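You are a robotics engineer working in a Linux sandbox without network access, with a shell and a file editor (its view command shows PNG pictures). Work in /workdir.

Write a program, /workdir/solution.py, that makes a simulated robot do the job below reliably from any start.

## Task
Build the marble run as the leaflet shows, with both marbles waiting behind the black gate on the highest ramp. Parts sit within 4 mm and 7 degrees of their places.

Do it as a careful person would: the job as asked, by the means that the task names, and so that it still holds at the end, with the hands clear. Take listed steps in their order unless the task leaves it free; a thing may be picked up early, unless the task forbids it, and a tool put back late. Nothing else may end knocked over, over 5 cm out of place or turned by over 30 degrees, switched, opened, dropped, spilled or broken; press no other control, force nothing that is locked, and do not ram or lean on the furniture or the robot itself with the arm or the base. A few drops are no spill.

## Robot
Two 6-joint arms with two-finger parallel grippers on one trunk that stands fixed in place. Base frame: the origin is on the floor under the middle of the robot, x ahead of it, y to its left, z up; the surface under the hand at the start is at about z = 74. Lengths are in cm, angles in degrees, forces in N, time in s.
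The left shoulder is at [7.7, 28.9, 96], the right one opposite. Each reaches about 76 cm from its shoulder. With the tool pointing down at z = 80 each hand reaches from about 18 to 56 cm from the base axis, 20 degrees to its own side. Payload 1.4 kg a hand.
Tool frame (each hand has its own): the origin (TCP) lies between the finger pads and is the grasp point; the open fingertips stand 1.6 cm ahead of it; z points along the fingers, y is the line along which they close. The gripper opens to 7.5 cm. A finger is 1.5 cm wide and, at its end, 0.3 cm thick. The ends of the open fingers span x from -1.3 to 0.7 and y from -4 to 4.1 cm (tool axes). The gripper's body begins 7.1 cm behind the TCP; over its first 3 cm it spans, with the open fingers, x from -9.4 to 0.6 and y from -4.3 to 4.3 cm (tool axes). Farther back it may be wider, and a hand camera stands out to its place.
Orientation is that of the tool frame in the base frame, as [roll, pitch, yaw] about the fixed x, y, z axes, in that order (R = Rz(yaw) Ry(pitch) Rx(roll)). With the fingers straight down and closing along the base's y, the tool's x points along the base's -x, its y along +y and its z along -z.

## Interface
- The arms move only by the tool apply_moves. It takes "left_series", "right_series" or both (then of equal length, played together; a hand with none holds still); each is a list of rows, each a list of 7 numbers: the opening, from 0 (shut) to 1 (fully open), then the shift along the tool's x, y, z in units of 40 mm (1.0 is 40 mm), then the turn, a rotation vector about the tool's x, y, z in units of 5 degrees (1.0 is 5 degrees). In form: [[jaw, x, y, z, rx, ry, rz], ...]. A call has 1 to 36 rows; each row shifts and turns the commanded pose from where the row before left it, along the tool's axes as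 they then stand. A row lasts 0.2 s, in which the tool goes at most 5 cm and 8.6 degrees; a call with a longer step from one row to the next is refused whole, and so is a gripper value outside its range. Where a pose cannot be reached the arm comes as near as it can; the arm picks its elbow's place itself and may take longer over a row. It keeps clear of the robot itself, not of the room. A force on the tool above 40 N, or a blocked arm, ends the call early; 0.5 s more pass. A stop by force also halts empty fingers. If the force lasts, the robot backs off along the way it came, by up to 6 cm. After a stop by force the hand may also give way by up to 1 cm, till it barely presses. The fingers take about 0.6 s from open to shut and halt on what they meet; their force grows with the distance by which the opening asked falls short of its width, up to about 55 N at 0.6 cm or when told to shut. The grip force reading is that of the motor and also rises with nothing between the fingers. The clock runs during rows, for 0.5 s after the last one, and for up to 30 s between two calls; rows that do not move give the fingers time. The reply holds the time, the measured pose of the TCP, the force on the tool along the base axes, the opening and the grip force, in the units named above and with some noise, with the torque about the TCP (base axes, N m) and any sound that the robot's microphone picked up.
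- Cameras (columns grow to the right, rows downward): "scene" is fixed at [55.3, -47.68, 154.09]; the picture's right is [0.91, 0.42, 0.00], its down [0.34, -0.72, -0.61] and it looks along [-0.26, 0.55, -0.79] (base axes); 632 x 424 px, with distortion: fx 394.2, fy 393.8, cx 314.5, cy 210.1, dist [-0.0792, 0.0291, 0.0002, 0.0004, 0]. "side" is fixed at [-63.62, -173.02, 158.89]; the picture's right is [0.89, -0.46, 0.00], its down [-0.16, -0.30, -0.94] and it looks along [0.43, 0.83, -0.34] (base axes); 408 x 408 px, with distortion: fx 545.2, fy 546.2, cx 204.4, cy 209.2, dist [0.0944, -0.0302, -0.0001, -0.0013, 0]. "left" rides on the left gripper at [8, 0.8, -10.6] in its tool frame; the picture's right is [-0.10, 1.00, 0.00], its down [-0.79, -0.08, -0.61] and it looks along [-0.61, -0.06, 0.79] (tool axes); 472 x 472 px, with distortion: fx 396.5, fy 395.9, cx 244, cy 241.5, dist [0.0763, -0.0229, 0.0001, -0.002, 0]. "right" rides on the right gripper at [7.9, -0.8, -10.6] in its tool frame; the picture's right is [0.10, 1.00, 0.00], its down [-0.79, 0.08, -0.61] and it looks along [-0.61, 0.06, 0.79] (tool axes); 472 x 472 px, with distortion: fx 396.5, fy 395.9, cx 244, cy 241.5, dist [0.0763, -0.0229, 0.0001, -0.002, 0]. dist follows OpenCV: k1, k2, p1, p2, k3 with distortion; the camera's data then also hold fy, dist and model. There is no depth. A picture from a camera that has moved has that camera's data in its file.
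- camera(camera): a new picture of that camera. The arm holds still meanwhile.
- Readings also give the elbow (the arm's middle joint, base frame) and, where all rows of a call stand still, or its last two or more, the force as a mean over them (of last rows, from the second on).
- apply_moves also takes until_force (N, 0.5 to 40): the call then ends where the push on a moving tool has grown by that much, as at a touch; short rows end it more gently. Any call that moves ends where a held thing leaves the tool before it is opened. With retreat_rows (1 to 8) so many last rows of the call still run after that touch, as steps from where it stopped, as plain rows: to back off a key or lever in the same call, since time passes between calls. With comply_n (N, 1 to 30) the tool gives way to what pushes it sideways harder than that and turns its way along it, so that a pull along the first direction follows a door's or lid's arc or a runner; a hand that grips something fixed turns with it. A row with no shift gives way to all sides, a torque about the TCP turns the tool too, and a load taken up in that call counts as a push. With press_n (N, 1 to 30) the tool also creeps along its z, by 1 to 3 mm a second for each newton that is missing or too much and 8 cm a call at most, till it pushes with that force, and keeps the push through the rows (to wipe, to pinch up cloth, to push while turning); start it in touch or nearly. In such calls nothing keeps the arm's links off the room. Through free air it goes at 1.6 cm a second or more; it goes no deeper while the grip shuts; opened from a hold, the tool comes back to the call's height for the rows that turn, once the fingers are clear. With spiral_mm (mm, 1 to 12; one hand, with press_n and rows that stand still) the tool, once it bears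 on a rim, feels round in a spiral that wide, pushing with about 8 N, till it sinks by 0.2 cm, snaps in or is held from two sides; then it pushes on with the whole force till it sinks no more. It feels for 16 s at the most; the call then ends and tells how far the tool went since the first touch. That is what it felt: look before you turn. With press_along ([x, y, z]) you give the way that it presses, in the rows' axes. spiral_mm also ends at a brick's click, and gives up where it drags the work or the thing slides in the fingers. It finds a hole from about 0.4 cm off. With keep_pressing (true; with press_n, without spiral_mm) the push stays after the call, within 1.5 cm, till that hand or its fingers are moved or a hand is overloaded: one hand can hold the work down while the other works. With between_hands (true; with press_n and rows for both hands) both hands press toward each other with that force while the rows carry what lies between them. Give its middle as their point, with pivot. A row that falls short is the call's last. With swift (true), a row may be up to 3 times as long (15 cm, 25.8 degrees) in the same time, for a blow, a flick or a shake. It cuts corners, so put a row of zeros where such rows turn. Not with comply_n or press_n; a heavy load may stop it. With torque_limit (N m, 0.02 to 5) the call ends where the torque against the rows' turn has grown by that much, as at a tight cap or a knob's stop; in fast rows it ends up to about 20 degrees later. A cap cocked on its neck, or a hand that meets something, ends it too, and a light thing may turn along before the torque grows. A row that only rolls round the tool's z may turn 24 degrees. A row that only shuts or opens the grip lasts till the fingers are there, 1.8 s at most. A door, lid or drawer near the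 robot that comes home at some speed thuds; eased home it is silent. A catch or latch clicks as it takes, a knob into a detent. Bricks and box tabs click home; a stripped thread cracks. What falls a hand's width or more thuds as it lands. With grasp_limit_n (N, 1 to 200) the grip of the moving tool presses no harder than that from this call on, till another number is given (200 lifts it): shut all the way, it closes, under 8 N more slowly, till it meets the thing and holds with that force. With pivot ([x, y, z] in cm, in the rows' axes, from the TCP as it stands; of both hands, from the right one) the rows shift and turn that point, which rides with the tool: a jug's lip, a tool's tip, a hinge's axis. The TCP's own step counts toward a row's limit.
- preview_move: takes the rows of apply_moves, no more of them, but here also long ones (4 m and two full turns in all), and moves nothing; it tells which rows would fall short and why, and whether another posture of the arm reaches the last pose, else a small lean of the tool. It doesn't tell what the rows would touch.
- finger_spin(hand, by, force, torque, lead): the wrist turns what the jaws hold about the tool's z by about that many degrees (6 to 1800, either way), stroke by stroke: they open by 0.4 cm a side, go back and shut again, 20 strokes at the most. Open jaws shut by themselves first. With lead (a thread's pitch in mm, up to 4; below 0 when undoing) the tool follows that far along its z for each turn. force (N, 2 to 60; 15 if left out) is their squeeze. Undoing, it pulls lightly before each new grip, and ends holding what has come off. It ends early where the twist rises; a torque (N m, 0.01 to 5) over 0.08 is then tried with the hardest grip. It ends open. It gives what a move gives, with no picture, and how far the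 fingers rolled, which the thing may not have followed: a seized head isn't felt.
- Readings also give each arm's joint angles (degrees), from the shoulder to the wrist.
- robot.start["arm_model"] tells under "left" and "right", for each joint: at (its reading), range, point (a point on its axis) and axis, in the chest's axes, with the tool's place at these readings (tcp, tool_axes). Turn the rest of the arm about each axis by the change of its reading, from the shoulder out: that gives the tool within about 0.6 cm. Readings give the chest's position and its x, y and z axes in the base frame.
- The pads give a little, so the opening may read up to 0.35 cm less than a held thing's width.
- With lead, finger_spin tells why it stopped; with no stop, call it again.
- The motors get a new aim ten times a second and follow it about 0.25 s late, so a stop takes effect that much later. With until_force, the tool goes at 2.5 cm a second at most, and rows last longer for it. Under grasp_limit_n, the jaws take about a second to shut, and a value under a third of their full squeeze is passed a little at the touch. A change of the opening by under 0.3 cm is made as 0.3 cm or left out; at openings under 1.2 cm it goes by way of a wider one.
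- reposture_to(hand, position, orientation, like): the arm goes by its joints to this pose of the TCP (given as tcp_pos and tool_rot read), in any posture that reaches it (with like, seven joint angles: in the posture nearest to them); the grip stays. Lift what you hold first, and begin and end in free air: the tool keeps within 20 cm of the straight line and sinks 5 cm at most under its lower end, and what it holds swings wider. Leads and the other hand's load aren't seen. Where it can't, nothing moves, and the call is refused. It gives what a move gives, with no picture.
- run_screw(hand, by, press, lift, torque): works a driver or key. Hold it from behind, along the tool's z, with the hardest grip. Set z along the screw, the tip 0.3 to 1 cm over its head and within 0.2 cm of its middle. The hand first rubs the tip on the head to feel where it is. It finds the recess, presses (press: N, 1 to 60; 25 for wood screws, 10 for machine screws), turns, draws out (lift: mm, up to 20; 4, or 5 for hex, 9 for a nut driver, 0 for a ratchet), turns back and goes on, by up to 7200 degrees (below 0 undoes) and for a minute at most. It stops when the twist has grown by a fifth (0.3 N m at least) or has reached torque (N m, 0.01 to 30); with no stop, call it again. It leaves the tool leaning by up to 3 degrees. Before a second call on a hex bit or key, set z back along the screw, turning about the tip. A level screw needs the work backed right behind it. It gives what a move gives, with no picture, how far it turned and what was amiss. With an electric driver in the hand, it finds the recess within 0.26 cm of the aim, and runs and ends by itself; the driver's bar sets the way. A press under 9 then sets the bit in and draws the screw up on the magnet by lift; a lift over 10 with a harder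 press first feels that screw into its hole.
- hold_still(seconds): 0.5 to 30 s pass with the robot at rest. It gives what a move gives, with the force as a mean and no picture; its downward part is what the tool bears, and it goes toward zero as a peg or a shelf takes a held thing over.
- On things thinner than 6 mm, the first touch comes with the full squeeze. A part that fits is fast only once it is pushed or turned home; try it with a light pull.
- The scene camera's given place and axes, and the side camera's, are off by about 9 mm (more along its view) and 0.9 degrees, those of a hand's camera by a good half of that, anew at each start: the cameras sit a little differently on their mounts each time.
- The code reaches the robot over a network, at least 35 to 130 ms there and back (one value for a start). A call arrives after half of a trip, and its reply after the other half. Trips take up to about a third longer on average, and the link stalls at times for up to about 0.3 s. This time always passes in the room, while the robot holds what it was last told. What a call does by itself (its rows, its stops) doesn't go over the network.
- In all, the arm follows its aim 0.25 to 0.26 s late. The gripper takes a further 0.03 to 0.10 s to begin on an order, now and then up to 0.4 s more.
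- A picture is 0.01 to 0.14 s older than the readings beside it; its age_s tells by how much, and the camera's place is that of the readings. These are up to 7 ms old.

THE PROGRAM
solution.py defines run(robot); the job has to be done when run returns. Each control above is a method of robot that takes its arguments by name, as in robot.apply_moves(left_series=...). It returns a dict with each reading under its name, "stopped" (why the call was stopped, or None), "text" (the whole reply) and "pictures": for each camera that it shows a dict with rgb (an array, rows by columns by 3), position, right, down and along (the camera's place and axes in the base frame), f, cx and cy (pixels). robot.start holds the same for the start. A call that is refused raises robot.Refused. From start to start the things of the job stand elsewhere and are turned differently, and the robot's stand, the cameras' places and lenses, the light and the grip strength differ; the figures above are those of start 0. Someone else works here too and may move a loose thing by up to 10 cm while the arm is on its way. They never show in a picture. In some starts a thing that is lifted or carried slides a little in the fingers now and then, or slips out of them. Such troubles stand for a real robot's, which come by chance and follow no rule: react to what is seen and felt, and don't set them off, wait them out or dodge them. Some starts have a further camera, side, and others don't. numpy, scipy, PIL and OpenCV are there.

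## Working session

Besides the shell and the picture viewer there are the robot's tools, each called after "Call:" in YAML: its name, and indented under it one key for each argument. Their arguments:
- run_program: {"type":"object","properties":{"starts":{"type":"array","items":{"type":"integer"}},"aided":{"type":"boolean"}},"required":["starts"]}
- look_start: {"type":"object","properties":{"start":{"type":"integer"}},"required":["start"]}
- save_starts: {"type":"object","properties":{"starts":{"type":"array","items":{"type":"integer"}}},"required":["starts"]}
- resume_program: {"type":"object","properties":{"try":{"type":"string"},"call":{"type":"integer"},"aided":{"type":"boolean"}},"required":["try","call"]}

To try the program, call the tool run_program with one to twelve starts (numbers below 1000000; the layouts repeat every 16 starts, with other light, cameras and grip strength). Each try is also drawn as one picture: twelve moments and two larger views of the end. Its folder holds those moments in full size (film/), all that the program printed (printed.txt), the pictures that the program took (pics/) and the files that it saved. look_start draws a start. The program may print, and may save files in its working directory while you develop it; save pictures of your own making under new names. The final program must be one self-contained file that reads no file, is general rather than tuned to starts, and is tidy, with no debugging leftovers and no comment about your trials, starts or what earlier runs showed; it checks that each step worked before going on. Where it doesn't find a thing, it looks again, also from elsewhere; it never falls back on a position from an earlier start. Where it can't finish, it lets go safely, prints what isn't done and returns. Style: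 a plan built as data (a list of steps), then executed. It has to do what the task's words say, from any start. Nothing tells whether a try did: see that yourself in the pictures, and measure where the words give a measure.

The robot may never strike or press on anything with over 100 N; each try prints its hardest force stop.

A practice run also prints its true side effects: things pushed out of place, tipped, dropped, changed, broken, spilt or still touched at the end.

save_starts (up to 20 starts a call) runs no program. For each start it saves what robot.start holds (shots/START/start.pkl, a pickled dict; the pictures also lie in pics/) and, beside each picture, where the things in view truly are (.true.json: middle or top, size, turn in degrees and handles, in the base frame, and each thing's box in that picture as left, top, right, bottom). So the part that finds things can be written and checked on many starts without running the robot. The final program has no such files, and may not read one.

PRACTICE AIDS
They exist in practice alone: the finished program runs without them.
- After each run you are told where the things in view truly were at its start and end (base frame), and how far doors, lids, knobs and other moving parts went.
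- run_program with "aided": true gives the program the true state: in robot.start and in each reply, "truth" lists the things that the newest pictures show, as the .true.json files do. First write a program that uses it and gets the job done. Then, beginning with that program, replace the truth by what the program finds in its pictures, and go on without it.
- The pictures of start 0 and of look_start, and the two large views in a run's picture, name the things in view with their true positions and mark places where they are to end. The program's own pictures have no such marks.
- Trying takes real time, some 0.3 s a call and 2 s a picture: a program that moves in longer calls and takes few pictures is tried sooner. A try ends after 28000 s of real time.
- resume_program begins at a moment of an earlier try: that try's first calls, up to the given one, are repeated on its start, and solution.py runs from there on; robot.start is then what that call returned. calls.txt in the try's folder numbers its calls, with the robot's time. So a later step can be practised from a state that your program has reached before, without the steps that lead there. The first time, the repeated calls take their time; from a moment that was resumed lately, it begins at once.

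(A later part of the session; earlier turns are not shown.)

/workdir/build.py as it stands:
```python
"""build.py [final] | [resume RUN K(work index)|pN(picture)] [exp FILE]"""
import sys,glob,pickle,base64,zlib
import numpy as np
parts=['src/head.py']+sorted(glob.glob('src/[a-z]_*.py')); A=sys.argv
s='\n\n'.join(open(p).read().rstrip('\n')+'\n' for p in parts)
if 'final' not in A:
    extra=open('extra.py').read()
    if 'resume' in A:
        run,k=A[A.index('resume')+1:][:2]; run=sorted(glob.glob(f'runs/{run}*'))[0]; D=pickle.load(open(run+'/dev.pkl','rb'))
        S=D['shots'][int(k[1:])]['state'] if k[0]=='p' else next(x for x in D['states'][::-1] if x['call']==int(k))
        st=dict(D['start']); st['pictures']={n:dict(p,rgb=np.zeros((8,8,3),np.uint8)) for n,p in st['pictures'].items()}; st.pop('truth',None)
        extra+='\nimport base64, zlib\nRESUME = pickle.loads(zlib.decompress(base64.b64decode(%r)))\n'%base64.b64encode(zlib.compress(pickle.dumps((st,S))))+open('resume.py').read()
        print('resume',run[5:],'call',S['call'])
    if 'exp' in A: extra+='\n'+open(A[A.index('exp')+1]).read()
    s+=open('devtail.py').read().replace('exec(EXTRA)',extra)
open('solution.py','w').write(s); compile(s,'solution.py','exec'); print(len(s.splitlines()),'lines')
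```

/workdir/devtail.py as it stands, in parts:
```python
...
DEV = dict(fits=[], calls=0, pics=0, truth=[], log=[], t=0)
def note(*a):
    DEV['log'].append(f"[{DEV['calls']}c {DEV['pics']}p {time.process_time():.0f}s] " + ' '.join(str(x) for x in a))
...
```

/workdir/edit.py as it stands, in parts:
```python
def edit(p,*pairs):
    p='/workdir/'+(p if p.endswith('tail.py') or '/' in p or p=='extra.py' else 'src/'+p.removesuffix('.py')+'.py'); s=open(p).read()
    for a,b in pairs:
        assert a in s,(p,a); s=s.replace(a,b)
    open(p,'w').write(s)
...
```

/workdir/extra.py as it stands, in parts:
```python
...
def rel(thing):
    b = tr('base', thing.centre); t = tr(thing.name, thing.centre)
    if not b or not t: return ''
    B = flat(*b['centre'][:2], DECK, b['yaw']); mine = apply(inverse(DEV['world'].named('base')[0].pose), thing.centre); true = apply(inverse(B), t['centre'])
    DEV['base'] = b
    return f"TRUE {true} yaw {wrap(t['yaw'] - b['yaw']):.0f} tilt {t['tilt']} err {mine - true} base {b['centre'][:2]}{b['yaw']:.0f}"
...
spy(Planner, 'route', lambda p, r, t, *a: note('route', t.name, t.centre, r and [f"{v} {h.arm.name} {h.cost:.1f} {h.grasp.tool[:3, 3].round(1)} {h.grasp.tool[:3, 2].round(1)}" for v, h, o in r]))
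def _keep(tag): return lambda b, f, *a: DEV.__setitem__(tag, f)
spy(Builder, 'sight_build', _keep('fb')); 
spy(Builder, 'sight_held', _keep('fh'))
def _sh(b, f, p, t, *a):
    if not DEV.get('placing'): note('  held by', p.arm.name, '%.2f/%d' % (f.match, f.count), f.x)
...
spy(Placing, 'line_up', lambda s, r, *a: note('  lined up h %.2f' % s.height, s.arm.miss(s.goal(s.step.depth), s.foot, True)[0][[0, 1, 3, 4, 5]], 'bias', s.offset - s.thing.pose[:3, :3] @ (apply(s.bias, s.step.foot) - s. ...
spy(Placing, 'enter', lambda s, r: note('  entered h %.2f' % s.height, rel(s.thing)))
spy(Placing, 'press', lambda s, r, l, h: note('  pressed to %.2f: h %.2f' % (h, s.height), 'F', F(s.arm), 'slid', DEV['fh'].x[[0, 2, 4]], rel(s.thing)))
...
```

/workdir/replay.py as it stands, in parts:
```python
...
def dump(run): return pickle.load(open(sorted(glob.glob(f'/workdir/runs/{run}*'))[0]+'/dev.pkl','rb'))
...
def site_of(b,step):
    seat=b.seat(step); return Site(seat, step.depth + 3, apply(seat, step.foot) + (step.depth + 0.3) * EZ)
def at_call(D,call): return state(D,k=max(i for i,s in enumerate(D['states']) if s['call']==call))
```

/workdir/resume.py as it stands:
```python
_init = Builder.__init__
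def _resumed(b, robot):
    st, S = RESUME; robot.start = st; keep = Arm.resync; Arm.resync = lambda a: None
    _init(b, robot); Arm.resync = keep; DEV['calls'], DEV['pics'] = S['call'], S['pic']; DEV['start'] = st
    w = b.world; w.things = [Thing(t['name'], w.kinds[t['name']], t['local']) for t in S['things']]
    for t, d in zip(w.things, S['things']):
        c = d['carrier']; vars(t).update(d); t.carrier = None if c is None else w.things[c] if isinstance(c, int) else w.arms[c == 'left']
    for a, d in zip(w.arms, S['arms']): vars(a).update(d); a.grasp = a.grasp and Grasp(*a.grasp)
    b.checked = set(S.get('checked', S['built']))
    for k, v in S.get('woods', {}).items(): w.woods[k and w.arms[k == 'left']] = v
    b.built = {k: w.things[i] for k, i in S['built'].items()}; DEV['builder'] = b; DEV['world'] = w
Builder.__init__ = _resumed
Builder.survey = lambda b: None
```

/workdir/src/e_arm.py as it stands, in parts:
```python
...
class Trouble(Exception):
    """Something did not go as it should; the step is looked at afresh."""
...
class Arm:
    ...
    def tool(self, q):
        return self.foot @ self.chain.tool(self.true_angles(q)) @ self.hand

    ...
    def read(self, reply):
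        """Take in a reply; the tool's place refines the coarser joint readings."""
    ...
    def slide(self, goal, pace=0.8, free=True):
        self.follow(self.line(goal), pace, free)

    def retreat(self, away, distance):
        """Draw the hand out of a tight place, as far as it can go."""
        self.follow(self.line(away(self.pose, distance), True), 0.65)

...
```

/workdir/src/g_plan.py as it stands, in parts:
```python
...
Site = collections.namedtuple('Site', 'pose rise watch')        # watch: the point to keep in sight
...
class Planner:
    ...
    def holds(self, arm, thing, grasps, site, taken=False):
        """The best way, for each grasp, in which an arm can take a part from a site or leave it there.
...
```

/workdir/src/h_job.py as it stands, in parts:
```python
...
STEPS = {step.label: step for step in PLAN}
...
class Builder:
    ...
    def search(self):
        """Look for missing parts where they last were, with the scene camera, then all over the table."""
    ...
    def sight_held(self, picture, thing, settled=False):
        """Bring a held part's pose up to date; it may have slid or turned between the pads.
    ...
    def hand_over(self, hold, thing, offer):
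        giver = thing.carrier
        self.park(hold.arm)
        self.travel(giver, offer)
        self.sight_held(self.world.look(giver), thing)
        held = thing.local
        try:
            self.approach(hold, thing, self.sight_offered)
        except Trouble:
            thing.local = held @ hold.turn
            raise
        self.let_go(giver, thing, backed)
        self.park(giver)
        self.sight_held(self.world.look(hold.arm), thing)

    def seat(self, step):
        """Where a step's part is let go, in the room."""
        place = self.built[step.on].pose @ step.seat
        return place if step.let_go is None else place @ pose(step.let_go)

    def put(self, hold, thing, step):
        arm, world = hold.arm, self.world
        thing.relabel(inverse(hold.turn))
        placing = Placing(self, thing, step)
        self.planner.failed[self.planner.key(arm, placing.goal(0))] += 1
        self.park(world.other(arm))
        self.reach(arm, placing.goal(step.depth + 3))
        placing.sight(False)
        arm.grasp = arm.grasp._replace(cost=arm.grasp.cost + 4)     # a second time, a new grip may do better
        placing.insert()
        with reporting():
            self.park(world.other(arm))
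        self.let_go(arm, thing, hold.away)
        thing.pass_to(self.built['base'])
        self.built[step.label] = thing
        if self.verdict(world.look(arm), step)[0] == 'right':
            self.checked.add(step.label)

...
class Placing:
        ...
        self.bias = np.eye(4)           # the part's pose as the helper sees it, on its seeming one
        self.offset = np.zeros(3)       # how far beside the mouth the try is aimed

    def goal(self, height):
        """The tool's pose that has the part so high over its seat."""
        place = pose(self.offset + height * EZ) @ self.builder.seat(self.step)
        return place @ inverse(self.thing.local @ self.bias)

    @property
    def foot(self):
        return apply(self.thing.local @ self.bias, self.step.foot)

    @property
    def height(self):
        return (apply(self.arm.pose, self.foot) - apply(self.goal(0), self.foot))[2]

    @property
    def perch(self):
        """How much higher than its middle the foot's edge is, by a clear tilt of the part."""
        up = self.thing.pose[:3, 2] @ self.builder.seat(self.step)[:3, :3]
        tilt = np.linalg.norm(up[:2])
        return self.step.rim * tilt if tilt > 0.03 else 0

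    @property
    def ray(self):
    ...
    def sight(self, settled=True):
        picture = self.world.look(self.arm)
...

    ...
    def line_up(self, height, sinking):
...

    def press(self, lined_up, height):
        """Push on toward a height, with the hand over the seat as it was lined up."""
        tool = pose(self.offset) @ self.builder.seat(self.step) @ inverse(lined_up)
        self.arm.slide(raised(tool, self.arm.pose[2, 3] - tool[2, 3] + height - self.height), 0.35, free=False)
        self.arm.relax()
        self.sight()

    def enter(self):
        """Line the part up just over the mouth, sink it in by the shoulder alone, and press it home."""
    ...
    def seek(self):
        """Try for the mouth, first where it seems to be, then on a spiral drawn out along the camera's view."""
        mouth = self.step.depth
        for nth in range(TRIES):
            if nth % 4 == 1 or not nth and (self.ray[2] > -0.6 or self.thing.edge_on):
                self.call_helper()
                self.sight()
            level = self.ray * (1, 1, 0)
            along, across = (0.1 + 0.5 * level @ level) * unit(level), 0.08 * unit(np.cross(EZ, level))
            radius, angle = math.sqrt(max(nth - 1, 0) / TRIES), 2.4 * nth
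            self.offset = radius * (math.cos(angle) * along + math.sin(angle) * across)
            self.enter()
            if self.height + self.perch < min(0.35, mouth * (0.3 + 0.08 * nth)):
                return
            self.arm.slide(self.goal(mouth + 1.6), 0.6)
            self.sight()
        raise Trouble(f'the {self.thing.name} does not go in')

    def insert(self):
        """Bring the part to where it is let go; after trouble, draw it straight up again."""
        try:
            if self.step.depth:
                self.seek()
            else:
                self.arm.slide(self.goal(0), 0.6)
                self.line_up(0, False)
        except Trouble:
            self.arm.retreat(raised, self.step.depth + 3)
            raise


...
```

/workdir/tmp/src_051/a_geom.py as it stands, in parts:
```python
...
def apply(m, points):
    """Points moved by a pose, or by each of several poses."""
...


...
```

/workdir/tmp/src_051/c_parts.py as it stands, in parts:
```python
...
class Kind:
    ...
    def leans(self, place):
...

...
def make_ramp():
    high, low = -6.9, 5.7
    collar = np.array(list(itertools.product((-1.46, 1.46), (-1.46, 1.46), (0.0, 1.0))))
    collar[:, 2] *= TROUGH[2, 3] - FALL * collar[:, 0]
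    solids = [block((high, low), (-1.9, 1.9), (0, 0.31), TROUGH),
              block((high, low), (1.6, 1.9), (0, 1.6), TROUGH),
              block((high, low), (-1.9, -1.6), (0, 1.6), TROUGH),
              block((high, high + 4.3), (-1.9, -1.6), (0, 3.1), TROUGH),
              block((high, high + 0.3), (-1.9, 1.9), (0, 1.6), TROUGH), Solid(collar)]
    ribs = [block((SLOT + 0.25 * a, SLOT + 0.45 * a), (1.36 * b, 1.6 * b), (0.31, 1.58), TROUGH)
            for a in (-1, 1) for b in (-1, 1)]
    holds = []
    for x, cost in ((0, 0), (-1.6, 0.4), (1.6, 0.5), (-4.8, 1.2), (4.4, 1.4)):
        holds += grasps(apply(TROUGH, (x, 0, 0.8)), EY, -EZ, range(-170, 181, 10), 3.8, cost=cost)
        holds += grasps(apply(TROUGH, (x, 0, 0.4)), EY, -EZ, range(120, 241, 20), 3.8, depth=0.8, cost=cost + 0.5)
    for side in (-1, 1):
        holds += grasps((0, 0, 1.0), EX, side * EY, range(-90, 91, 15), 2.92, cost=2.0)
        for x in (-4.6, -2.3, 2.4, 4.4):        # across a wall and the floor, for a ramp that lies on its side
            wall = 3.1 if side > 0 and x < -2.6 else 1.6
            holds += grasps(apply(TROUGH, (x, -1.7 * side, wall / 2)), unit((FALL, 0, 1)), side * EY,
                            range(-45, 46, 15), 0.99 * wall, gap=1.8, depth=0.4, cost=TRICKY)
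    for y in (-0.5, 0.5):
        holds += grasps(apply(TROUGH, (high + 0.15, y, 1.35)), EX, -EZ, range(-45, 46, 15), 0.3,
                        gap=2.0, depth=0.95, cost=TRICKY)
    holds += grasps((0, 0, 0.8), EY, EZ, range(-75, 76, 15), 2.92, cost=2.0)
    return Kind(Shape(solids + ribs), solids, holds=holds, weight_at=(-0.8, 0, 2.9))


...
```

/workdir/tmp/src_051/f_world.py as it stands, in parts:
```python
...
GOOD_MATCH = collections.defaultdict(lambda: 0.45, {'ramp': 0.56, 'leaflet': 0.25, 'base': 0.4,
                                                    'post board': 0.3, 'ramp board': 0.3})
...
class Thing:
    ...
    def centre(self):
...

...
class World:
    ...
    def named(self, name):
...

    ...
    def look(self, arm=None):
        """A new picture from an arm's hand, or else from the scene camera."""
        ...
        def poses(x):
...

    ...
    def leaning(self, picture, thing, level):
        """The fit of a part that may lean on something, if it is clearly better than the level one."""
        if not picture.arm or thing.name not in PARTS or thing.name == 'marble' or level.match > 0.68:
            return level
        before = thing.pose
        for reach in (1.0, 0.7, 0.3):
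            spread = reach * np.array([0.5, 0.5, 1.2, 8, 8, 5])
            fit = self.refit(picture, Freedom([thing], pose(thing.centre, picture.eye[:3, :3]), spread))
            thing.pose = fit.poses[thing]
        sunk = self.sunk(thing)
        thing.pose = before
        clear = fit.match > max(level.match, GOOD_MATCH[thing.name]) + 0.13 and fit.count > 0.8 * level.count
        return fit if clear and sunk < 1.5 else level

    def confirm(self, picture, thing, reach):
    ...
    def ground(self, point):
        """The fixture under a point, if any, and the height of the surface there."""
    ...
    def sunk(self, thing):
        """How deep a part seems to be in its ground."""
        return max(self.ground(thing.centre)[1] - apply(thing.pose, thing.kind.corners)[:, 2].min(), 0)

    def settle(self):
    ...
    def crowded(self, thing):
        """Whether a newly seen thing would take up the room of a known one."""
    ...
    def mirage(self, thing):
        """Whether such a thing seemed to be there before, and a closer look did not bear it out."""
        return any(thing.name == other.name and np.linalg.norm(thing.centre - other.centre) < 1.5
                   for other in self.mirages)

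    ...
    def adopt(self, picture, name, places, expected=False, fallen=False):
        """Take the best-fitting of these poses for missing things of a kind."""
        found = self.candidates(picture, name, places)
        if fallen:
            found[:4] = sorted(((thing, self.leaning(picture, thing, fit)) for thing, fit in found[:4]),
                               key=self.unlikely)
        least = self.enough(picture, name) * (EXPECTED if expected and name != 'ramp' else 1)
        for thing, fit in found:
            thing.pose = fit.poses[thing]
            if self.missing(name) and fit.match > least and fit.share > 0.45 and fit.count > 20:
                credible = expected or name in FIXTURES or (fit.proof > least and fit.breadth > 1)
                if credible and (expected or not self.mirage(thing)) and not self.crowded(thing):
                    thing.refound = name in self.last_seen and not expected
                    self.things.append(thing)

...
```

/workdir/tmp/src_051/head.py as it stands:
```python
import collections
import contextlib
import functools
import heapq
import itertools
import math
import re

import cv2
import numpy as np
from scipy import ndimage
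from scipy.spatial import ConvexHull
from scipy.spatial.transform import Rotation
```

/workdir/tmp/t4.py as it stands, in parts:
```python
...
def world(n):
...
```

View /workdir/tmp/m.png

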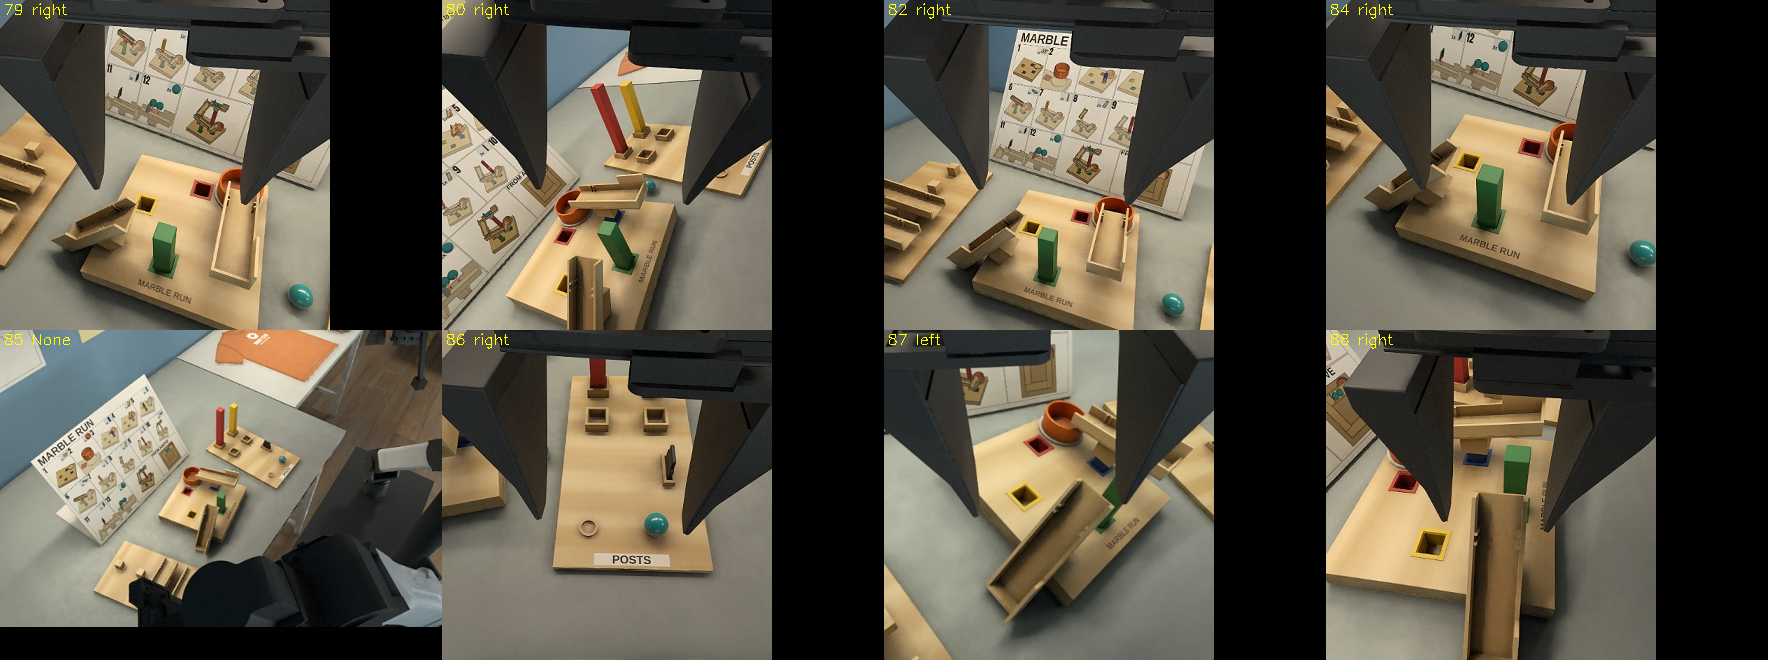

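```bash
cd /workdir; python3 - <<'E'
import glob,re,collections,numpy as np
miss=collections.defaultdict(list); lined=collections.defaultdict(list); off=collections.Counter(); first=[]
for f in sorted(glob.glob('runs/04[2-9]_*/log.txt')+glob.glob('runs/05*/log.txt')):
    L=open(f).read().split('\n'); step=None; last=None; new=False
    for l in L:
        if 'WORK' in l: step=l.split('WORK ')[1].split()[0 if 'post' not in l.split('WORK ')[1][:12] or l.split('WORK ')[1].startswith('ramp') else 1]; new=True
        m=re.search(r'see h (\S+) miss \[([^\]]*)\].*?held \S+ \[([^\]]*)\]',l)
        if m:
            v=np.array(m[2].split(),float); last=(float(m[1]),np.hypot(*v[:2]),np.linalg.norm(v[2:]))
            if new: first.append((step,last,f[5:17])); new=False
        if 'lined up' in l and last: lined[step].append((last[1],last[2],f[5:17]))
        if 'entered' in l and last and last[0]<0.4: miss[step].append((last[1],last[2],f[5:17]))
        m=re.search(r"route ramp .*'put (\w+) (\S+) \[\s*(\S+)",l)
        if m and "take" in l: off[round(float(m[3]))]+=1
for name,d in (('entered',miss),('lined',lined)):
  for k,v in d.items():
    a=np.array([x[:2] for x in v]); print(name,k,len(v),np.percentile(a[:,0],[50,90,99]).round(2),[(round(x[0],2),x[2]) for x in sorted(v)[-3:]],'ang',np.sort(a[:,1])[-3:].round(1))
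print(off)
print([(s,np.round(l,1).tolist(),r) for s,l,r in first if l[1]>1.2 or l[2]>6])
E
python3 - <<'E'
from replay import *
np.set_printoptions(precision=2,suppress=True,linewidth=200)
D=dump('051_start191')
for f in D['shots'][88]['fits'][:12]: print(f['names'],'%.2f/%d'%(f['match'],f['count']),f['poses'][0][:3,3],f['poses'][0][:3,2])
b=at_call(D,192); step=STEPS['ramp on the green post']; site=site_of(b,step)
t=min(b.world.named('ramp'),key=lambda t:np.linalg.norm(t.centre[:2]-(46,24)))
for arm in b.world.arms:
    G=t.kind.grasps; A=b.planner.holds(arm,t,G,Site(t.pose,t.kind.lift,t.centre)); B=b.planner.holds(arm,t,G,site)
    rows=sorted((A[i].cost+B[i].cost+1.5*G[i].cost,A[i].cost,B[i].cost,G[i].cost,G[i].tool[0,3],G[i].tool[0,2]) for i in A if i in B)
    print(arm.name); print(np.array(rows[:3])); print(np.array([r for r in rows if abs(r[4])<2.5][:3]))
E
```

```text
entered cup 43 [0.23 0.33 0.74] [(np.float64(0.38), '046_start1/l'), (np.float64(0.49), '051_start180'), (np.float64(0.92), '043_start131')] ang [2.4 2.8 2.9]
entered post 165 [1.12 1.41 1.59] [(np.float64(1.56), '050_start167'), (np.float64(1.65), '050_start170'), (np.float64(1.67), '043_start138')] ang [4.6 4.6 4.8]
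entered ramp 164 [0.65 0.87 1.05] [(np.float64(1.03), '043_start136'), (np.float64(1.1), '050_start168'), (np.float64(1.67), '051_start191')] ang [4.5 4.5 4.8]
entered gate 40 [0.13 0.32 0.59] [(np.float64(0.41), '047_start131'), (np.float64(0.57), '042_start119'), (np.float64(0.6), '042_start116')] ang [ 4.8  5.3 12.4]
lined cup 43 [0.03 0.04 0.05] [(np.float64(0.04), '043_start129'), (np.float64(0.04), '042_start121'), (np.float64(0.06), '051_start189')] ang [0.7 1.  2.5]
lined post 175 [0.03 0.05 0.19] [(np.float64(0.18), '046_start28/'), (np.float64(0.22), '046_start14/'), (np.float64(0.24), '043_start131')] ang [1.1 1.3 1.8]
lined ramp 168 [0.03 0.05 0.25] [(np.float64(0.24), '051_start188'), (np.float64(0.26), '046_start14/'), (np.float64(1.94), '051_start191')] ang [1.6 1.6 3.4]
lined gate 74 [0.03 0.04 0.08] [(np.float64(0.08), '050_start163'), (np.float64(0.08), '045_start140'), (np.float64(0.09), '043_start134')] ang [1.1 1.4 1.4]
lined first 40 [0.06 0.1  0.12] [(np.float64(0.11), '048_start148'), (np.float64(0.11), '051_start189'), (np.float64(0.12), '046_start6/l')] ang [1.3 1.3 1.4]
lined second 39 [0.07 0.09 0.12] [(np.float64(0.1), '051_start181'), (np.float64(0.1), '049_start144'), (np.float64(0.13), '048_start148')] ang [1.2 1.5 4. ]
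Counter({0: 78, -5: 62, -2: 21, 1: 8, 2: 7, -1: 5, 5: 3, -7: 3, -4: 3})
[('post', [5.2, 1.5, 5.0], '042_start116'), ('post', [5.5, 1.3, 5.5], '042_start116'), ('ramp', [5.1, 1.2, 5.0], '042_start117'), ('post', [4.9, 1.4, 4.6], '042_start117'), ('post', [5.1, 1.5, 5.8], '042_start117'), ('post', [4.8, 1.3, 5.3], '042_start117'), ('post', [5.2, 1.4, 5.3], '042_start119'), ('post', [5.0, 1.4, 5.7], '042_start119'), ('post', [5.3, 1.6, 6.7], '042_start119'), ('ramp', [4.6, 0.7, 8.2], '042_start119'), ('post', [5.0, 1.3, 4.8], '042_start121'), ('ramp', [5.2, 0.7, 6.3], '042_start121'), ('cup', [3.4, 1.0, 6.8], '042_start123'), ('post', [4.9, 1.5, 5.6], '042_start123'), ('post', [5.1, 1.5, 3.5], '042_start123'), ('post', [5.0, 1.3, 4.0], '042_start125'), ('post', [4.9, 1.2, 3.9], '042_start125'), ('post', [4.8, 1.4, 3.6], '042_start125'), ('post', [4.9, 1.2, 3.6], '043_start129'), ('post', [4.9, 1.4, 4.7], '043_start129'), ('post', [5.0, 1.4, 3.4], '043_start130'), ('post', [4.6, 1.4, 4.0], '043_start130'), ('post', [5.3, 1.3, 4.8], '043_start131'), ('post', [5.0, 1.4, 5.3], '043_start134'), ('post', [5.0, 1.3, 4.4], '043_start134'), ('post', [4.5, 1.4, 3.8], '043_start134'), ('post', [4.8, 1.8, 5.2], '043_start134'), ('post', [5.2, 1.3, 3.2], '043_start136'), ('ramp', [5.2, 1.4, 5.3], '043_start136'), ('cup', [3.5, 1.7, 7.0], '043_start138'), ('post', [5.1, 1.5, 5.3], '043_start138'), ('post', [5.3, 1.2, 6.0], '043_start138'), ('post', [5.0, 1.4, 4.2], '043_start143'), ('post', [4.9, 1.5, 3.7], '043_start143'), ('cup', [3.5, 1.4, 6.3], '044_start140'), ('post', [5.1, 1.7, 5.9], '044_start140'), ('post', [4.9, 1.6, 4.0], '044_start140'), ('post', [5.3, 1.4, 3.9], '044_start140'), ('post', [4.9, 1.8, 5.7], '044_start140'), ('gate', [4.3, 0.0, 7.0], '044_start140'), ('first', [3.0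, 0.2, 6.6], '044_start140'), ('post', [5.0, 1.9, 5.2], '044_start142'), ('post', [5.2, 1.8, 6.6], '045_start140'), ('gate', [4.3, 0.2, 6.8], '045_start140'), ('first', [3.1, 0.2, 6.4], '045_start140'), ('post', [5.0, 1.3, 3.2], '046_start1/l'), ('post', [4.9, 1.6, 4.2], '046_start1/l'), ('post', [5.0, 1.2, 4.1], '046_start11/'), ('post', [5.8, 1.6, 5.4], '046_start14/'), ('cup', [3.4, 1.8, 6.3], '046_start28/'), ('post', [5.3, 1.3, 5.5], '046_start28/'), ('post', [4.8, 1.5, 4.3], '046_start28/'), ('post', [4.5, 2.0, 5.5], '046_start28/'), ('first', [2.9, 0.2, 6.0], '046_start28/'), ('cup', [3.3, 1.3, 5.0], '046_start6/l'), ('post', [5.0, 1.4, 5.1], '046_start6/l'), ('post', [4.8, 1.4, 3.0], '046_start6/l'), ('post', [5.3, 1.4, 4.2], '048_start144'), ('post', [4.6, 1.3, 5.4], '048_start144'), ('post', [5.1, 1.4, 4.0], '048_start146'), ('ramp', [5.0, 1.2, 4.6], '048_start146'), ('post', [5.4, 1.6, 5.2], '048_start146'), ('cup', [3.5, 1.3, 4.1], '048_start148'), ('post', [5.1, 1.3, 3.8], '048_start148'), ('post', [5.0, 1.2, 3.8], '048_start149'), ('post', [4.8, 1.3, 4.0], '050_start160'), ('ramp', [4.8, 0.9, 6.5], '050_start160'), ('post', [5.2, 1.7, 5.0], '050_start160'), ('post', [5.1, 1.5, 5.9], '050_start160'), ('post', [4.7, 1.2, 4.7], '050_start161'), ('post', [4.0, 1.6, 3.7], '050_start161'), ('ramp', [5.1, 1.5, 5.0], '050_start162'), ('post', [4.6, 1.2, 2.6], '050_start162'), ('post', [4.8, 1.6, 5.5], '050_start162'), ('post', [5.1, 1.7, 5.7], '050_start167'), ('post', [5.4, 1.3, 5.8], '050_start167'), ('ramp', [5.2, 1.5, 5.3], '050_start168'), ('ramp', [4.8, 0.6, 7.4], '050_start168'), ('cup', [3.5, 1.5, 6.8], '050_start170'), ('post', [4.7, 1.6, 5.2], '050_start170'), ('post', [5.3, 1.3, 4.5], '050_start170'), ('post', [4.7, 1.4, 5.0], '050_start170'), ('post', [4.8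, 1.4, 5.3], '051_start169'), ('post', [4.9, 1.7, 5.5], '051_start169'), ('ramp', [5.2, 0.6, 6.2], '051_start169'), ('post', [5.0, 1.3, 4.0], '051_start180'), ('post', [5.2, 1.3, 4.4], '051_start180'), ('post', [5.0, 1.5, 4.5], '051_start181'), ('post', [5.2, 1.3, 5.7], '051_start181'), ('second', [3.1, 0.1, 7.1], '051_start181'), ('post', [4.9, 1.7, 5.9], '051_start182'), ('post', [5.1, 1.3, 4.6], '051_start182'), ('cup', [3.2, 1.5, 6.0], '051_start188'), ('post', [5.3, 1.5, 5.9], '051_start188'), ('post', [4.8, 1.2, 4.0], '051_start188'), ('ramp', [4.8, 0.6, 6.2], '051_start188'), ('post', [5.3, 1.3, 3.8], '051_start188'), ('post', [4.9, 1.7, 5.6], '051_start188'), ('gate', [4.3, 0.2, 6.0], '051_start188'), ('post', [5.0, 1.3, 4.2], '051_start189'), ('post', [5.4, 1.4, 3.8], '051_start189'), ('ramp', [2.2, 2.5, 39.7], '051_start191')]
['base', 'blue post', 'green post', 'cup', 'ramp'] 0.76/614 [46.26 -4.47 76.68] [0. 0. 1.]
['ramp'] 0.54/218 [39.79  1.71 77.2 ] [-0.16  0.51  0.85]
['ramp'] 0.70/429 [39.6   1.15 77.8 ] [-0.14  0.79  0.59]
['ramp'] 0.71/430 [39.61  1.12 77.83] [-0.15  0.8   0.59]
['ramp'] 0.71/430 [39.61  1.12 77.84] [-0.15  0.8   0.59]
['ramp'] 0.54/218 [39.78  1.73 77.22] [-0.16  0.51  0.85]
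['ramp'] 0.70/429 [39.6   1.15 77.8 ] [-0.14  0.79  0.59]
['ramp'] 0.71/430 [39.61  1.12 77.83] [-0.15  0.8   0.59]
['ramp'] 0.71/430 [39.61  1.12 77.84] [-0.15  0.8   0.59]
['ramp'] 0.39/315 [39.07  4.27 76.33] [-0.02 -0.    1.  ]
['ramp'] 0.42/298 [39.42  2.99 76.52] [0.01 0.   1.  ]
['ramp'] 0.41/506 [39.98 -0.76 76.58] [0.03 0.01 1.  ]
right
[]
[]
left
[[ 2.47  0.33  0.25  1.27 -5.05  0.17]
 [ 2.53  1.22  1.1   0.13 -0.35  0.34]
 [ 3.14  1.23  1.11  0.53 -1.95  0.34]]
[[ 2.53  1.22  1.1   0.13 -0.35  0.34]
 [ 3.14  1.23  1.11  0.53 -1.95  0.34]
 [ 3.29  1.21  1.13  0.63  1.25  0.34]]
```

```bash
cd /workdir; grep -n "def sight_held" -A52 src/h_job.py; cat tmp/xdrop.py
```

```text
259:    def sight_held(self, picture, thing, settled=False):
260-        """Bring a held part's pose up to date; it may have slid or turned between the pads.
261-
262-        A settled pose is given up only for one that fits clearly better.
263-        """
264-        arm, refit, before = thing.carrier, self.world.refit, thing.local
265-        least = EXPECTED * GOOD_MATCH[thing.name]
266-
267-        def tried(reach, start=arm.centred(before)):
268-            thing.local = start
269-            found = refit(picture, thing.slipping(reach))
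270-            thing.local = before
271-            return found
272-
273-        def merit(found):
274-            return found.match - 0.03 * gap(found.poses[thing], thing.pose)[0]
275-
276-        kept = refit(picture, Freedom([thing], thing.pose, [1e-3] * 6), tries=0)
277-        fit, wider = tried(0.2), tried(0.8)
278-        if wider.match > max(fit.match + 0.04, least):
279-            fit = wider
280-        if gap(fit.poses[thing], thing.pose)[0] > 0.5:
281-            ray, slid = unit(PAD - arm.mount[:3, 3]) * (1, 0, 1), inverse(arm.pose) @ fit.poses[thing]
282-            fit = max(fit, *(tried(0.3, pose(k * ray) @ slid) for k in (-1.2, -0.6, 0.6, 1.2)), key=merit)
283-        if fit.match < kept.match + (0.06 + gap(fit.poses[thing], thing.pose)[1] / 120 if settled else -0.05):
284-            fit = kept
285-        if fit.count > 20 and fit.match < least:
286-            swings = (swung(arm.centred(before), np.r_[0 * EY, angle * EY], PAD) for angle in range(-90, 91, 15))
287-            fit = max((tried(0.8, start) for start in swings), key=lambda fit: fit.score)
288-            if fit.match < GOOD_MATCH[thing.name]:
289-                fit = kept
290-                if not settled:
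291-                    raise Trouble(f'the {thing.name} is not seen in the hand')
292-        thing.pose = fit.poses[thing]
293-        return fit
294-
295-    def sight_offered(self, picture, thing):
296-        """Bring a part that the other hand holds out up to date, as this hand sees it."""
297-        frame = pose(thing.centre, picture.eye[:3, :3])
298-        freedoms = [Freedom([thing], frame, (reach, reach, 0.3, 1.5, 1.5, 1.5)) for reach in (0.5, 1.2)]
299-        freedoms += [Freedom([thing], thing.carrier.pose @ pose(PAD), (0.6, 0.6, 0.6, 1.5, 9, 1.5))]
300-        fits = [self.world.refit(picture, freedom, tries=2000) for freedom in freedoms]
301-        fit = fits[np.argmax([fit.match - 0.04 * k for k, fit in enumerate(fits)])]
302-        if fit.match < EXPECTED * GOOD_MATCH[thing.name] or fit.count < 12:
303-            raise Trouble(f'the {thing.name} is not seen in the other hand')
304-        thing.pose = fit.poses[thing]
305-        return fit
306-
307-    def sight_loose(self, picture, thing):
308-        """Bring a part that is to be taken up to date."""
309-        world, ground = self.world, self.world.under(thing)
310-        if ground is self.built['base']:
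311-            self.sight_build(picture)
_rng = np.random.default_rng(int(time.time()) % 100000) if 'time' in globals() else np.random.default_rng()
_work, _send = Builder.work, Arm.send
DROP = {'armed': None, 'done': set()}
def _dwork(b, step):
    if b.held() and step.label not in DROP['done'] and b.held()[0].name == step.part:
        DROP['done'].add(step.label)
        if _rng.random() < {'gate': 0.9, 'cup': 0.5, 'marble': 0.4, 'ramp': 0.2}.get(step.part, 0.3):
            DROP['armed'] = b.held()[0]
    return _work(b, step)
def _dsend(arm, aims, **options):
    thing = DROP['armed']
    if thing is not None and thing.carrier is arm and len(aims) > 10:
        DROP['armed'] = None
        _send(arm, aims[:_rng.integers(4, 9)])
        arm.grip(min(arm.width + 2.5, 7.5)); note('DROPPED', thing.name, thing.centre)
        arm.resync()
        raise Trouble('the held thing left the tool')
    return _send(arm, aims, **options)
Builder.work, Arm.send = _dwork, _dsend
```

```bash
cd /workdir; cat > tmp/e53.py <<'E'
import sys; sys.path.insert(0,'/workdir')
from edit import *
edit('c_parts',("    for x, cost in ((0, 0), (-1.6, 0.4), (1.6, 0.5), (-4.8, 1.2), (4.4, 1.4)):\n",
"    for x, cost in ((0, 0), (-1.6, 0.4), (1.6, 0.5), (-4.8, 1.8), (4.4, 1.85)):     # held by an end, it may swing\n"))
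edit('f_world',("""        \"\"\"How deep a part seems to be in its ground.\"\"\"
        return max(self.ground(thing.centre)[1] - apply(thing.pose, thing.kind.corners)[:, 2].min(), 0)
""","""        \"\"\"How deep a part seems to be in its ground; what hangs over an edge may lie lower.\"\"\"
        top, corners = self.ground(thing.centre)[1], apply(thing.pose, thing.kind.corners)
        return max([0, *(min(self.ground(corner)[1], top) - corner[2] for corner in corners if corner[2] < top)])
"""),
("""        clear = fit.match > max(level.match, GOOD_MATCH[thing.name]) + 0.13 and fit.count > 0.8 * level.count
        return fit if clear and sunk < 1.5 else level
""","""        least = max(level.match, GOOD_MATCH[thing.name]) + (0.03 if thing.kind.leans(before) else 0.13)
        return fit if fit.match > least and fit.count > 0.8 * level.count and sunk < 1.5 else level
"""),
("""        \"\"\"Whether such a thing seemed to be there before, and a closer look did not bear it out.\"\"\"
        return any(""","""        \"\"\"How often such a thing seemed to be there before, and a closer look did not bear it out.\"\"\"
        return sum("""),
("""                if credible and (expected or not self.mirage(thing)) and not self.crowded(thing):
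""","""                refuted = not expected and self.mirage(thing) > (1 if fit.match > least + 0.12 else 0)
                if credible and not refuted and not self.crowded(thing):
"""))
edit('h_job',("""    def sight_held(self, picture, thing, settled=False):
        \"\"\"Bring a held part's pose up to date; it may have slid or turned between the pads.

        A settled pose is given up only for one that fits clearly better.
""","""    def sight_held(self, picture, thing, settled=False, leeway=2.0):
        \"\"\"Bring a held part's pose up to date; it may have slid or turned between the pads.

        A settled pose is given up only for one that fits clearly better. A part that has
        slid by more than the leeway (cm) calls for a new plan.
"""),
("""                    raise Trouble(f'the {thing.name} is not seen in the hand')
        thing.pose = fit.poses[thing]
""","""                    raise Trouble(f'the {thing.name} is not seen in the hand')
        thing.pose, corners = fit.poses[thing], thing.kind.corners
        if np.linalg.norm(apply(thing.local, corners) - apply(before, corners), axis=1).max() > leeway:
            raise Trouble(f'the {thing.name} has slid in the fingers')
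"""),
("""        self.sight_held(self.world.look(giver), thing)
""","""        self.sight_held(self.world.look(giver), thing, leeway=1.0)
"""),
("""        placing.sight(False)
        arm.grasp = arm.grasp._replace(cost=arm.grasp.cost + 4)     # a second time, a new grip may do better
        placing.insert()
""","""        placing.insert()
"""),
("""        try:
            if self.step.depth:
""","""        arm = self.arm
        try:
            self.sight(False)
            arm.grasp = arm.grasp._replace(cost=arm.grasp.cost + 4)     # a second time, a new grip may do better
            if self.step.depth:
"""),
("""                self.arm.slide(self.goal(0), 0.6)
                self.line_up(0, False)
        except Trouble:
            self.arm.retreat(raised, self.step.depth + 3)
""","""                arm.slide(self.goal(0), 0.6)
                self.line_up(0, False)
        except Trouble:
            arm.retreat(raised, self.step.depth + 3)
"""),
("""                break

    def press(""","""                break
        if np.linalg.norm(self.arm.miss(self.goal(height), self.foot, sinking)[0][:2]) > 0.7:
            raise Trouble(f'the {self.thing.name} cannot be lined up')

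    def press("""),
("""    @property
    def height(self):
        return (apply(self.arm.pose, self.foot) - apply(self.goal(0), self.foot))[2]
""","""    @property
    def off(self):
        \"\"\"Where the part's foot is, from its seat.\"\"\"
        return apply(self.arm.pose, self.foot) - apply(self.goal(0), self.foot)

    @property
    def height(self):
        return self.off[2]
"""),
("""            self.enter()
            if self.height + self.perch""","""            self.enter()
            if np.linalg.norm(self.off[:2]) > 1.3:
                raise Trouble(f'the {self.thing.name} has slid off beside its seat')
            if self.height + self.perch"""))
E
python3 tmp/e53.py; grep -n "self.off\b" src/h_job.py | head; python3 - <<'E'
import re
s=open('/workdir/extra.py').read()
s=s.replace("def _sh(b, f, p, t, *a):","def _sh(b, f, p, t, *a, **k):").replace("def _keep(tag): return lambda b, f, *a: DEV","def _keep(tag): return lambda b, f, *a, **k: DEV").replace("note('  entered h %.2f' % s.height, rel(s.thing))","note('  entered h %.2f' % s.height, 'off %.2f' % np.linalg.norm(s.off[:2]), rel(s.thing))")
s+="""
_trouble0 = Trouble.__init__
def _trouble1(s, *a): DEV['placing'] = False; _trouble0(s, *a)
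Trouble.__init__ = _trouble1
"""
open('/workdir/extra.py','w').write(s)
E
python3 build.py resume 051_start191 202
```

```text
647:        return self.off[2]
747:            if np.linalg.norm(self.off[:2]) > 1.3:
resume 051_start191 call 202
3033 lines
```

Call:
resume_program:
  try: "051_start191"
  call: 202

```text
start 191: the program ran to its end; ended at 1131 s after 375 calls; force stops 0; side effects: none; picture: runs/052_start191/film.png
truly, at the start (base frame, cm): marble run base middle [46.5, -4.5, 75.5], turned -81.0 degrees; catch cup middle [42.0, -28.5, 76.3], turned 104.0 degrees; red post middle [56.3, -27.6, 83.2], turned -92.0 degrees; wooden ramp middle [33.9, 20.7, 78.4], turned -77.0 degrees; yellow post middle [56.1, -35.1, 81.4], turned -92.0 degrees; wooden ramp middle [40.1, 22.2, 78.4], turned -77.0 degrees; green post middle [50.3, -27.4, 79.6], turned -92.0 degrees; wooden ramp middle [46.3, 23.6, 78.4], turned -77.0 degrees; blue post middle [50.1, -34.9, 77.8], turned -92.0 degrees; wooden ramp middle [52.6, 25.0, 78.4], turned -77.0 degrees; start gate middle [42.5, -35.7, 76.7], turned -92.0 degrees; glass marble middle [45.6, -20.1, 75.2], turned 151.0 degrees; glass marble middle [35.3, -33.4, 76.3], turned -92.0 degrees; post board middle [45.2, -31.2, 75.1], turned -92.0 degrees; ramp board middle [42.4, 22.7, 75.6], turned -77.0 degrees
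truly, at the end (base frame, cm): marble run base middle [46.5, -4.5, 75.5], turned -81.0 degrees; catch cup middle [54.0, -9.3, 78.0], turned -67.0 degrees; red post middle [52.6, -4.5, 82.9], turned -81.0 degrees; wooden ramp middle [52.7, -5.2, 92.4], turned 99.0 degrees; yellow post middle [46.6, 1.6, 81.1], turned -81.0 degrees; wooden ramp middle [47.2, 1.6, 88.8], turned -171.0 degrees; green post middle [40.5, -4.5, 79.3], turned -82.0 degrees; wooden ramp middle [40.4, -3.9, 85.2], turned -82.0 degrees; blue post middle [46.5, -10.6, 77.5], turned -81.0 degrees; wooden ramp middle [45.9, -10.7, 81.6], turned 9.0 degrees; start gate middle [52.2, -1.7, 93.4], turned -81.0 degrees; glass marble middle [53.1, -5.5, 93.3], turned 142.0 degrees; glass marble middle [52.2, -3.2, 93.0], turned 124.0 degrees
ramp on the green post: the ramp has slid in the fingers
The marble run is built.
[577c 228p 75s] end, robot time 1130.9 MB 206
```

```bash
cd /workdir; ./lg 052_start191 | cut -c1-170 | head -36; grep -h "entered" runs/052_start191/log.txt | cut -c1-70; python3 build.py; cp -r src tmp/src_053
```

```text
[202c 73p 1s] WORK ramp on the green post
[202c 73p 2s] route ramp [45.95 23.92 82.71] ['put left .2 [-5. . 4.4] [.2 . -1.]']
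[205c 74p 3s] TROUBLE the ramp has slid in the fingers
[207c 74p 3s] grip left 0 3.73
[207c 74p 3s] WORK ramp on the green post
[207c 74p 3s] route ramp [40.11 -3.04 92.13] ['put left 2.3 [-6.2 -. 4.5] [.8 . -.6]']
[210c 75p 4s] side views 60 ray [.1 -.98 -.18] [-23. -. 13.] [-20. -11. 13.]
[240c 95p 10s] lined up h 2.79 [-. .01 .24 .52 -.67] bias [-.07 .14 -.09] 
[245c 97p 11s] pressed to 1.10: h .90 F [1.2 -.9 -.5] slid [.03 .01 2.72] 
[249c 99p 11s] pressed to -.40: h -.03 F [1.7 -.3 .1] slid [.03 .01 2.72] 
[249c 99p 11s] entered h -.03 off .13 
[251c 99p 12s] grip left 7.1 7.13
[253c 100p 12s] CHECK ramp on the green post right .63/570/0.3 .67/205/0.5 .67/205/0.5 [.02 . -.06 -.07 -.64 -.79] 
[253c 100p 12s] WORK yellow post
[253c 100p 13s] route yellow post [55.5 -34.88 81.58] ['take right .3 [.3 . 5.7] [-.3 . -.9]', 'put right 2.5 [.3 . 5.7] [-.3 . -.9]']
[256c 101p 13s] loose yellow post [55.76 -34.85 81.56] .92/129 [-.07 .08 .01 .09 .06 -.37]
[262c 102p 13s] loose yellow post [55.74 -34.78 81.56] .87/145 [-.09 .07 .04 .07 .15 -.46]
[268c 102p 13s] grip right 0 1.91
[270c 103p 14s] held by right .95/157 [. . -.03 -.3 -.38 .16]
[270c 103p 14s] WORK yellow post
[270c 103p 14s] route yellow post [55.86 -34.8 86.28] ['put right 2.7 [.3 -. 6.] [-.3 . -.9]']
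[277c 106p 15s] lined up h 2.31 [.02 .03 .17 .19 .07] bias [. . .] 
[281c 107p 16s] pressed to 1.10: h .55 F [-3.6 -3.9 -2.] slid [. -. .] 
[284c 108p 16s] pressed to -.40: h -.33 F [-4.3 -3.7 -2.4] slid [. -. -.] 
[284c 108p 16s] entered h -.33 off .24 
[285c 108p 16s] grip right 5.6 5.61
[287c 109p 16s] CHECK yellow post right .56/486/0.2 .52/127/0.7 .88/126/0.7 [-.05 .08 -.3 .34 .61 -.08] 
[287c 109p 16s] WORK ramp on the yellow post
[287c 109p 18s] route ramp [39.81 22.5 78.62] ['take left .8 [-5. . 4.5] [.5 . -.9]', 'pass right 3.8 [.6 . 3.5] [-.8 . -.6]', 'put right 3.4 [.6 . 3.5] [-.8 . -.6]']
[291c 110p 19s] loose ramp [39.91 22.67 78.18] .85/295 [-.03 . .14 -.61 .73 .16]
[293c 111p 19s] loose ramp [39.94 22.58 78.27] .85/278 [-.04 .01 .17 -.49 1.09 .25]
[296c 111p 19s] grip left 0 3.73
[298c 112p 20s] held by left .82/262 [.1 -.02 -.03 -.41 -.41 -.12]
[298c 112p 20s] WORK ramp on the yellow post
[298c 112p 20s] route ramp [39.78 22.46 82.6] ['pass right 3.4 [2.1 . 3.4] [-.6 . -.8]', 'put right 2.9 [2.1 . 3.4] [-.6 . -.8]']
[301c 113p 21s] held by left .72/262 [.01 -.02 -.01 -.53 -.05 -.24]
[249c 99p 11s]   entered h -0.03 off 0.13 
[284c 108p 16s]   entered h -0.33 off 0.24 
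[350c 135p 29s]   entered h 0.09 off 0.15 
[390c 148p 34s]   entered h -0.03 off 0.08 
[445c 167p 49s]   entered h 1.96 off 0.41 
[464c 179p 53s]   entered h -0.03 off 0.05 
[525c 210p 64s]   entered h 0.09 off 0.12 
3017 lines
```

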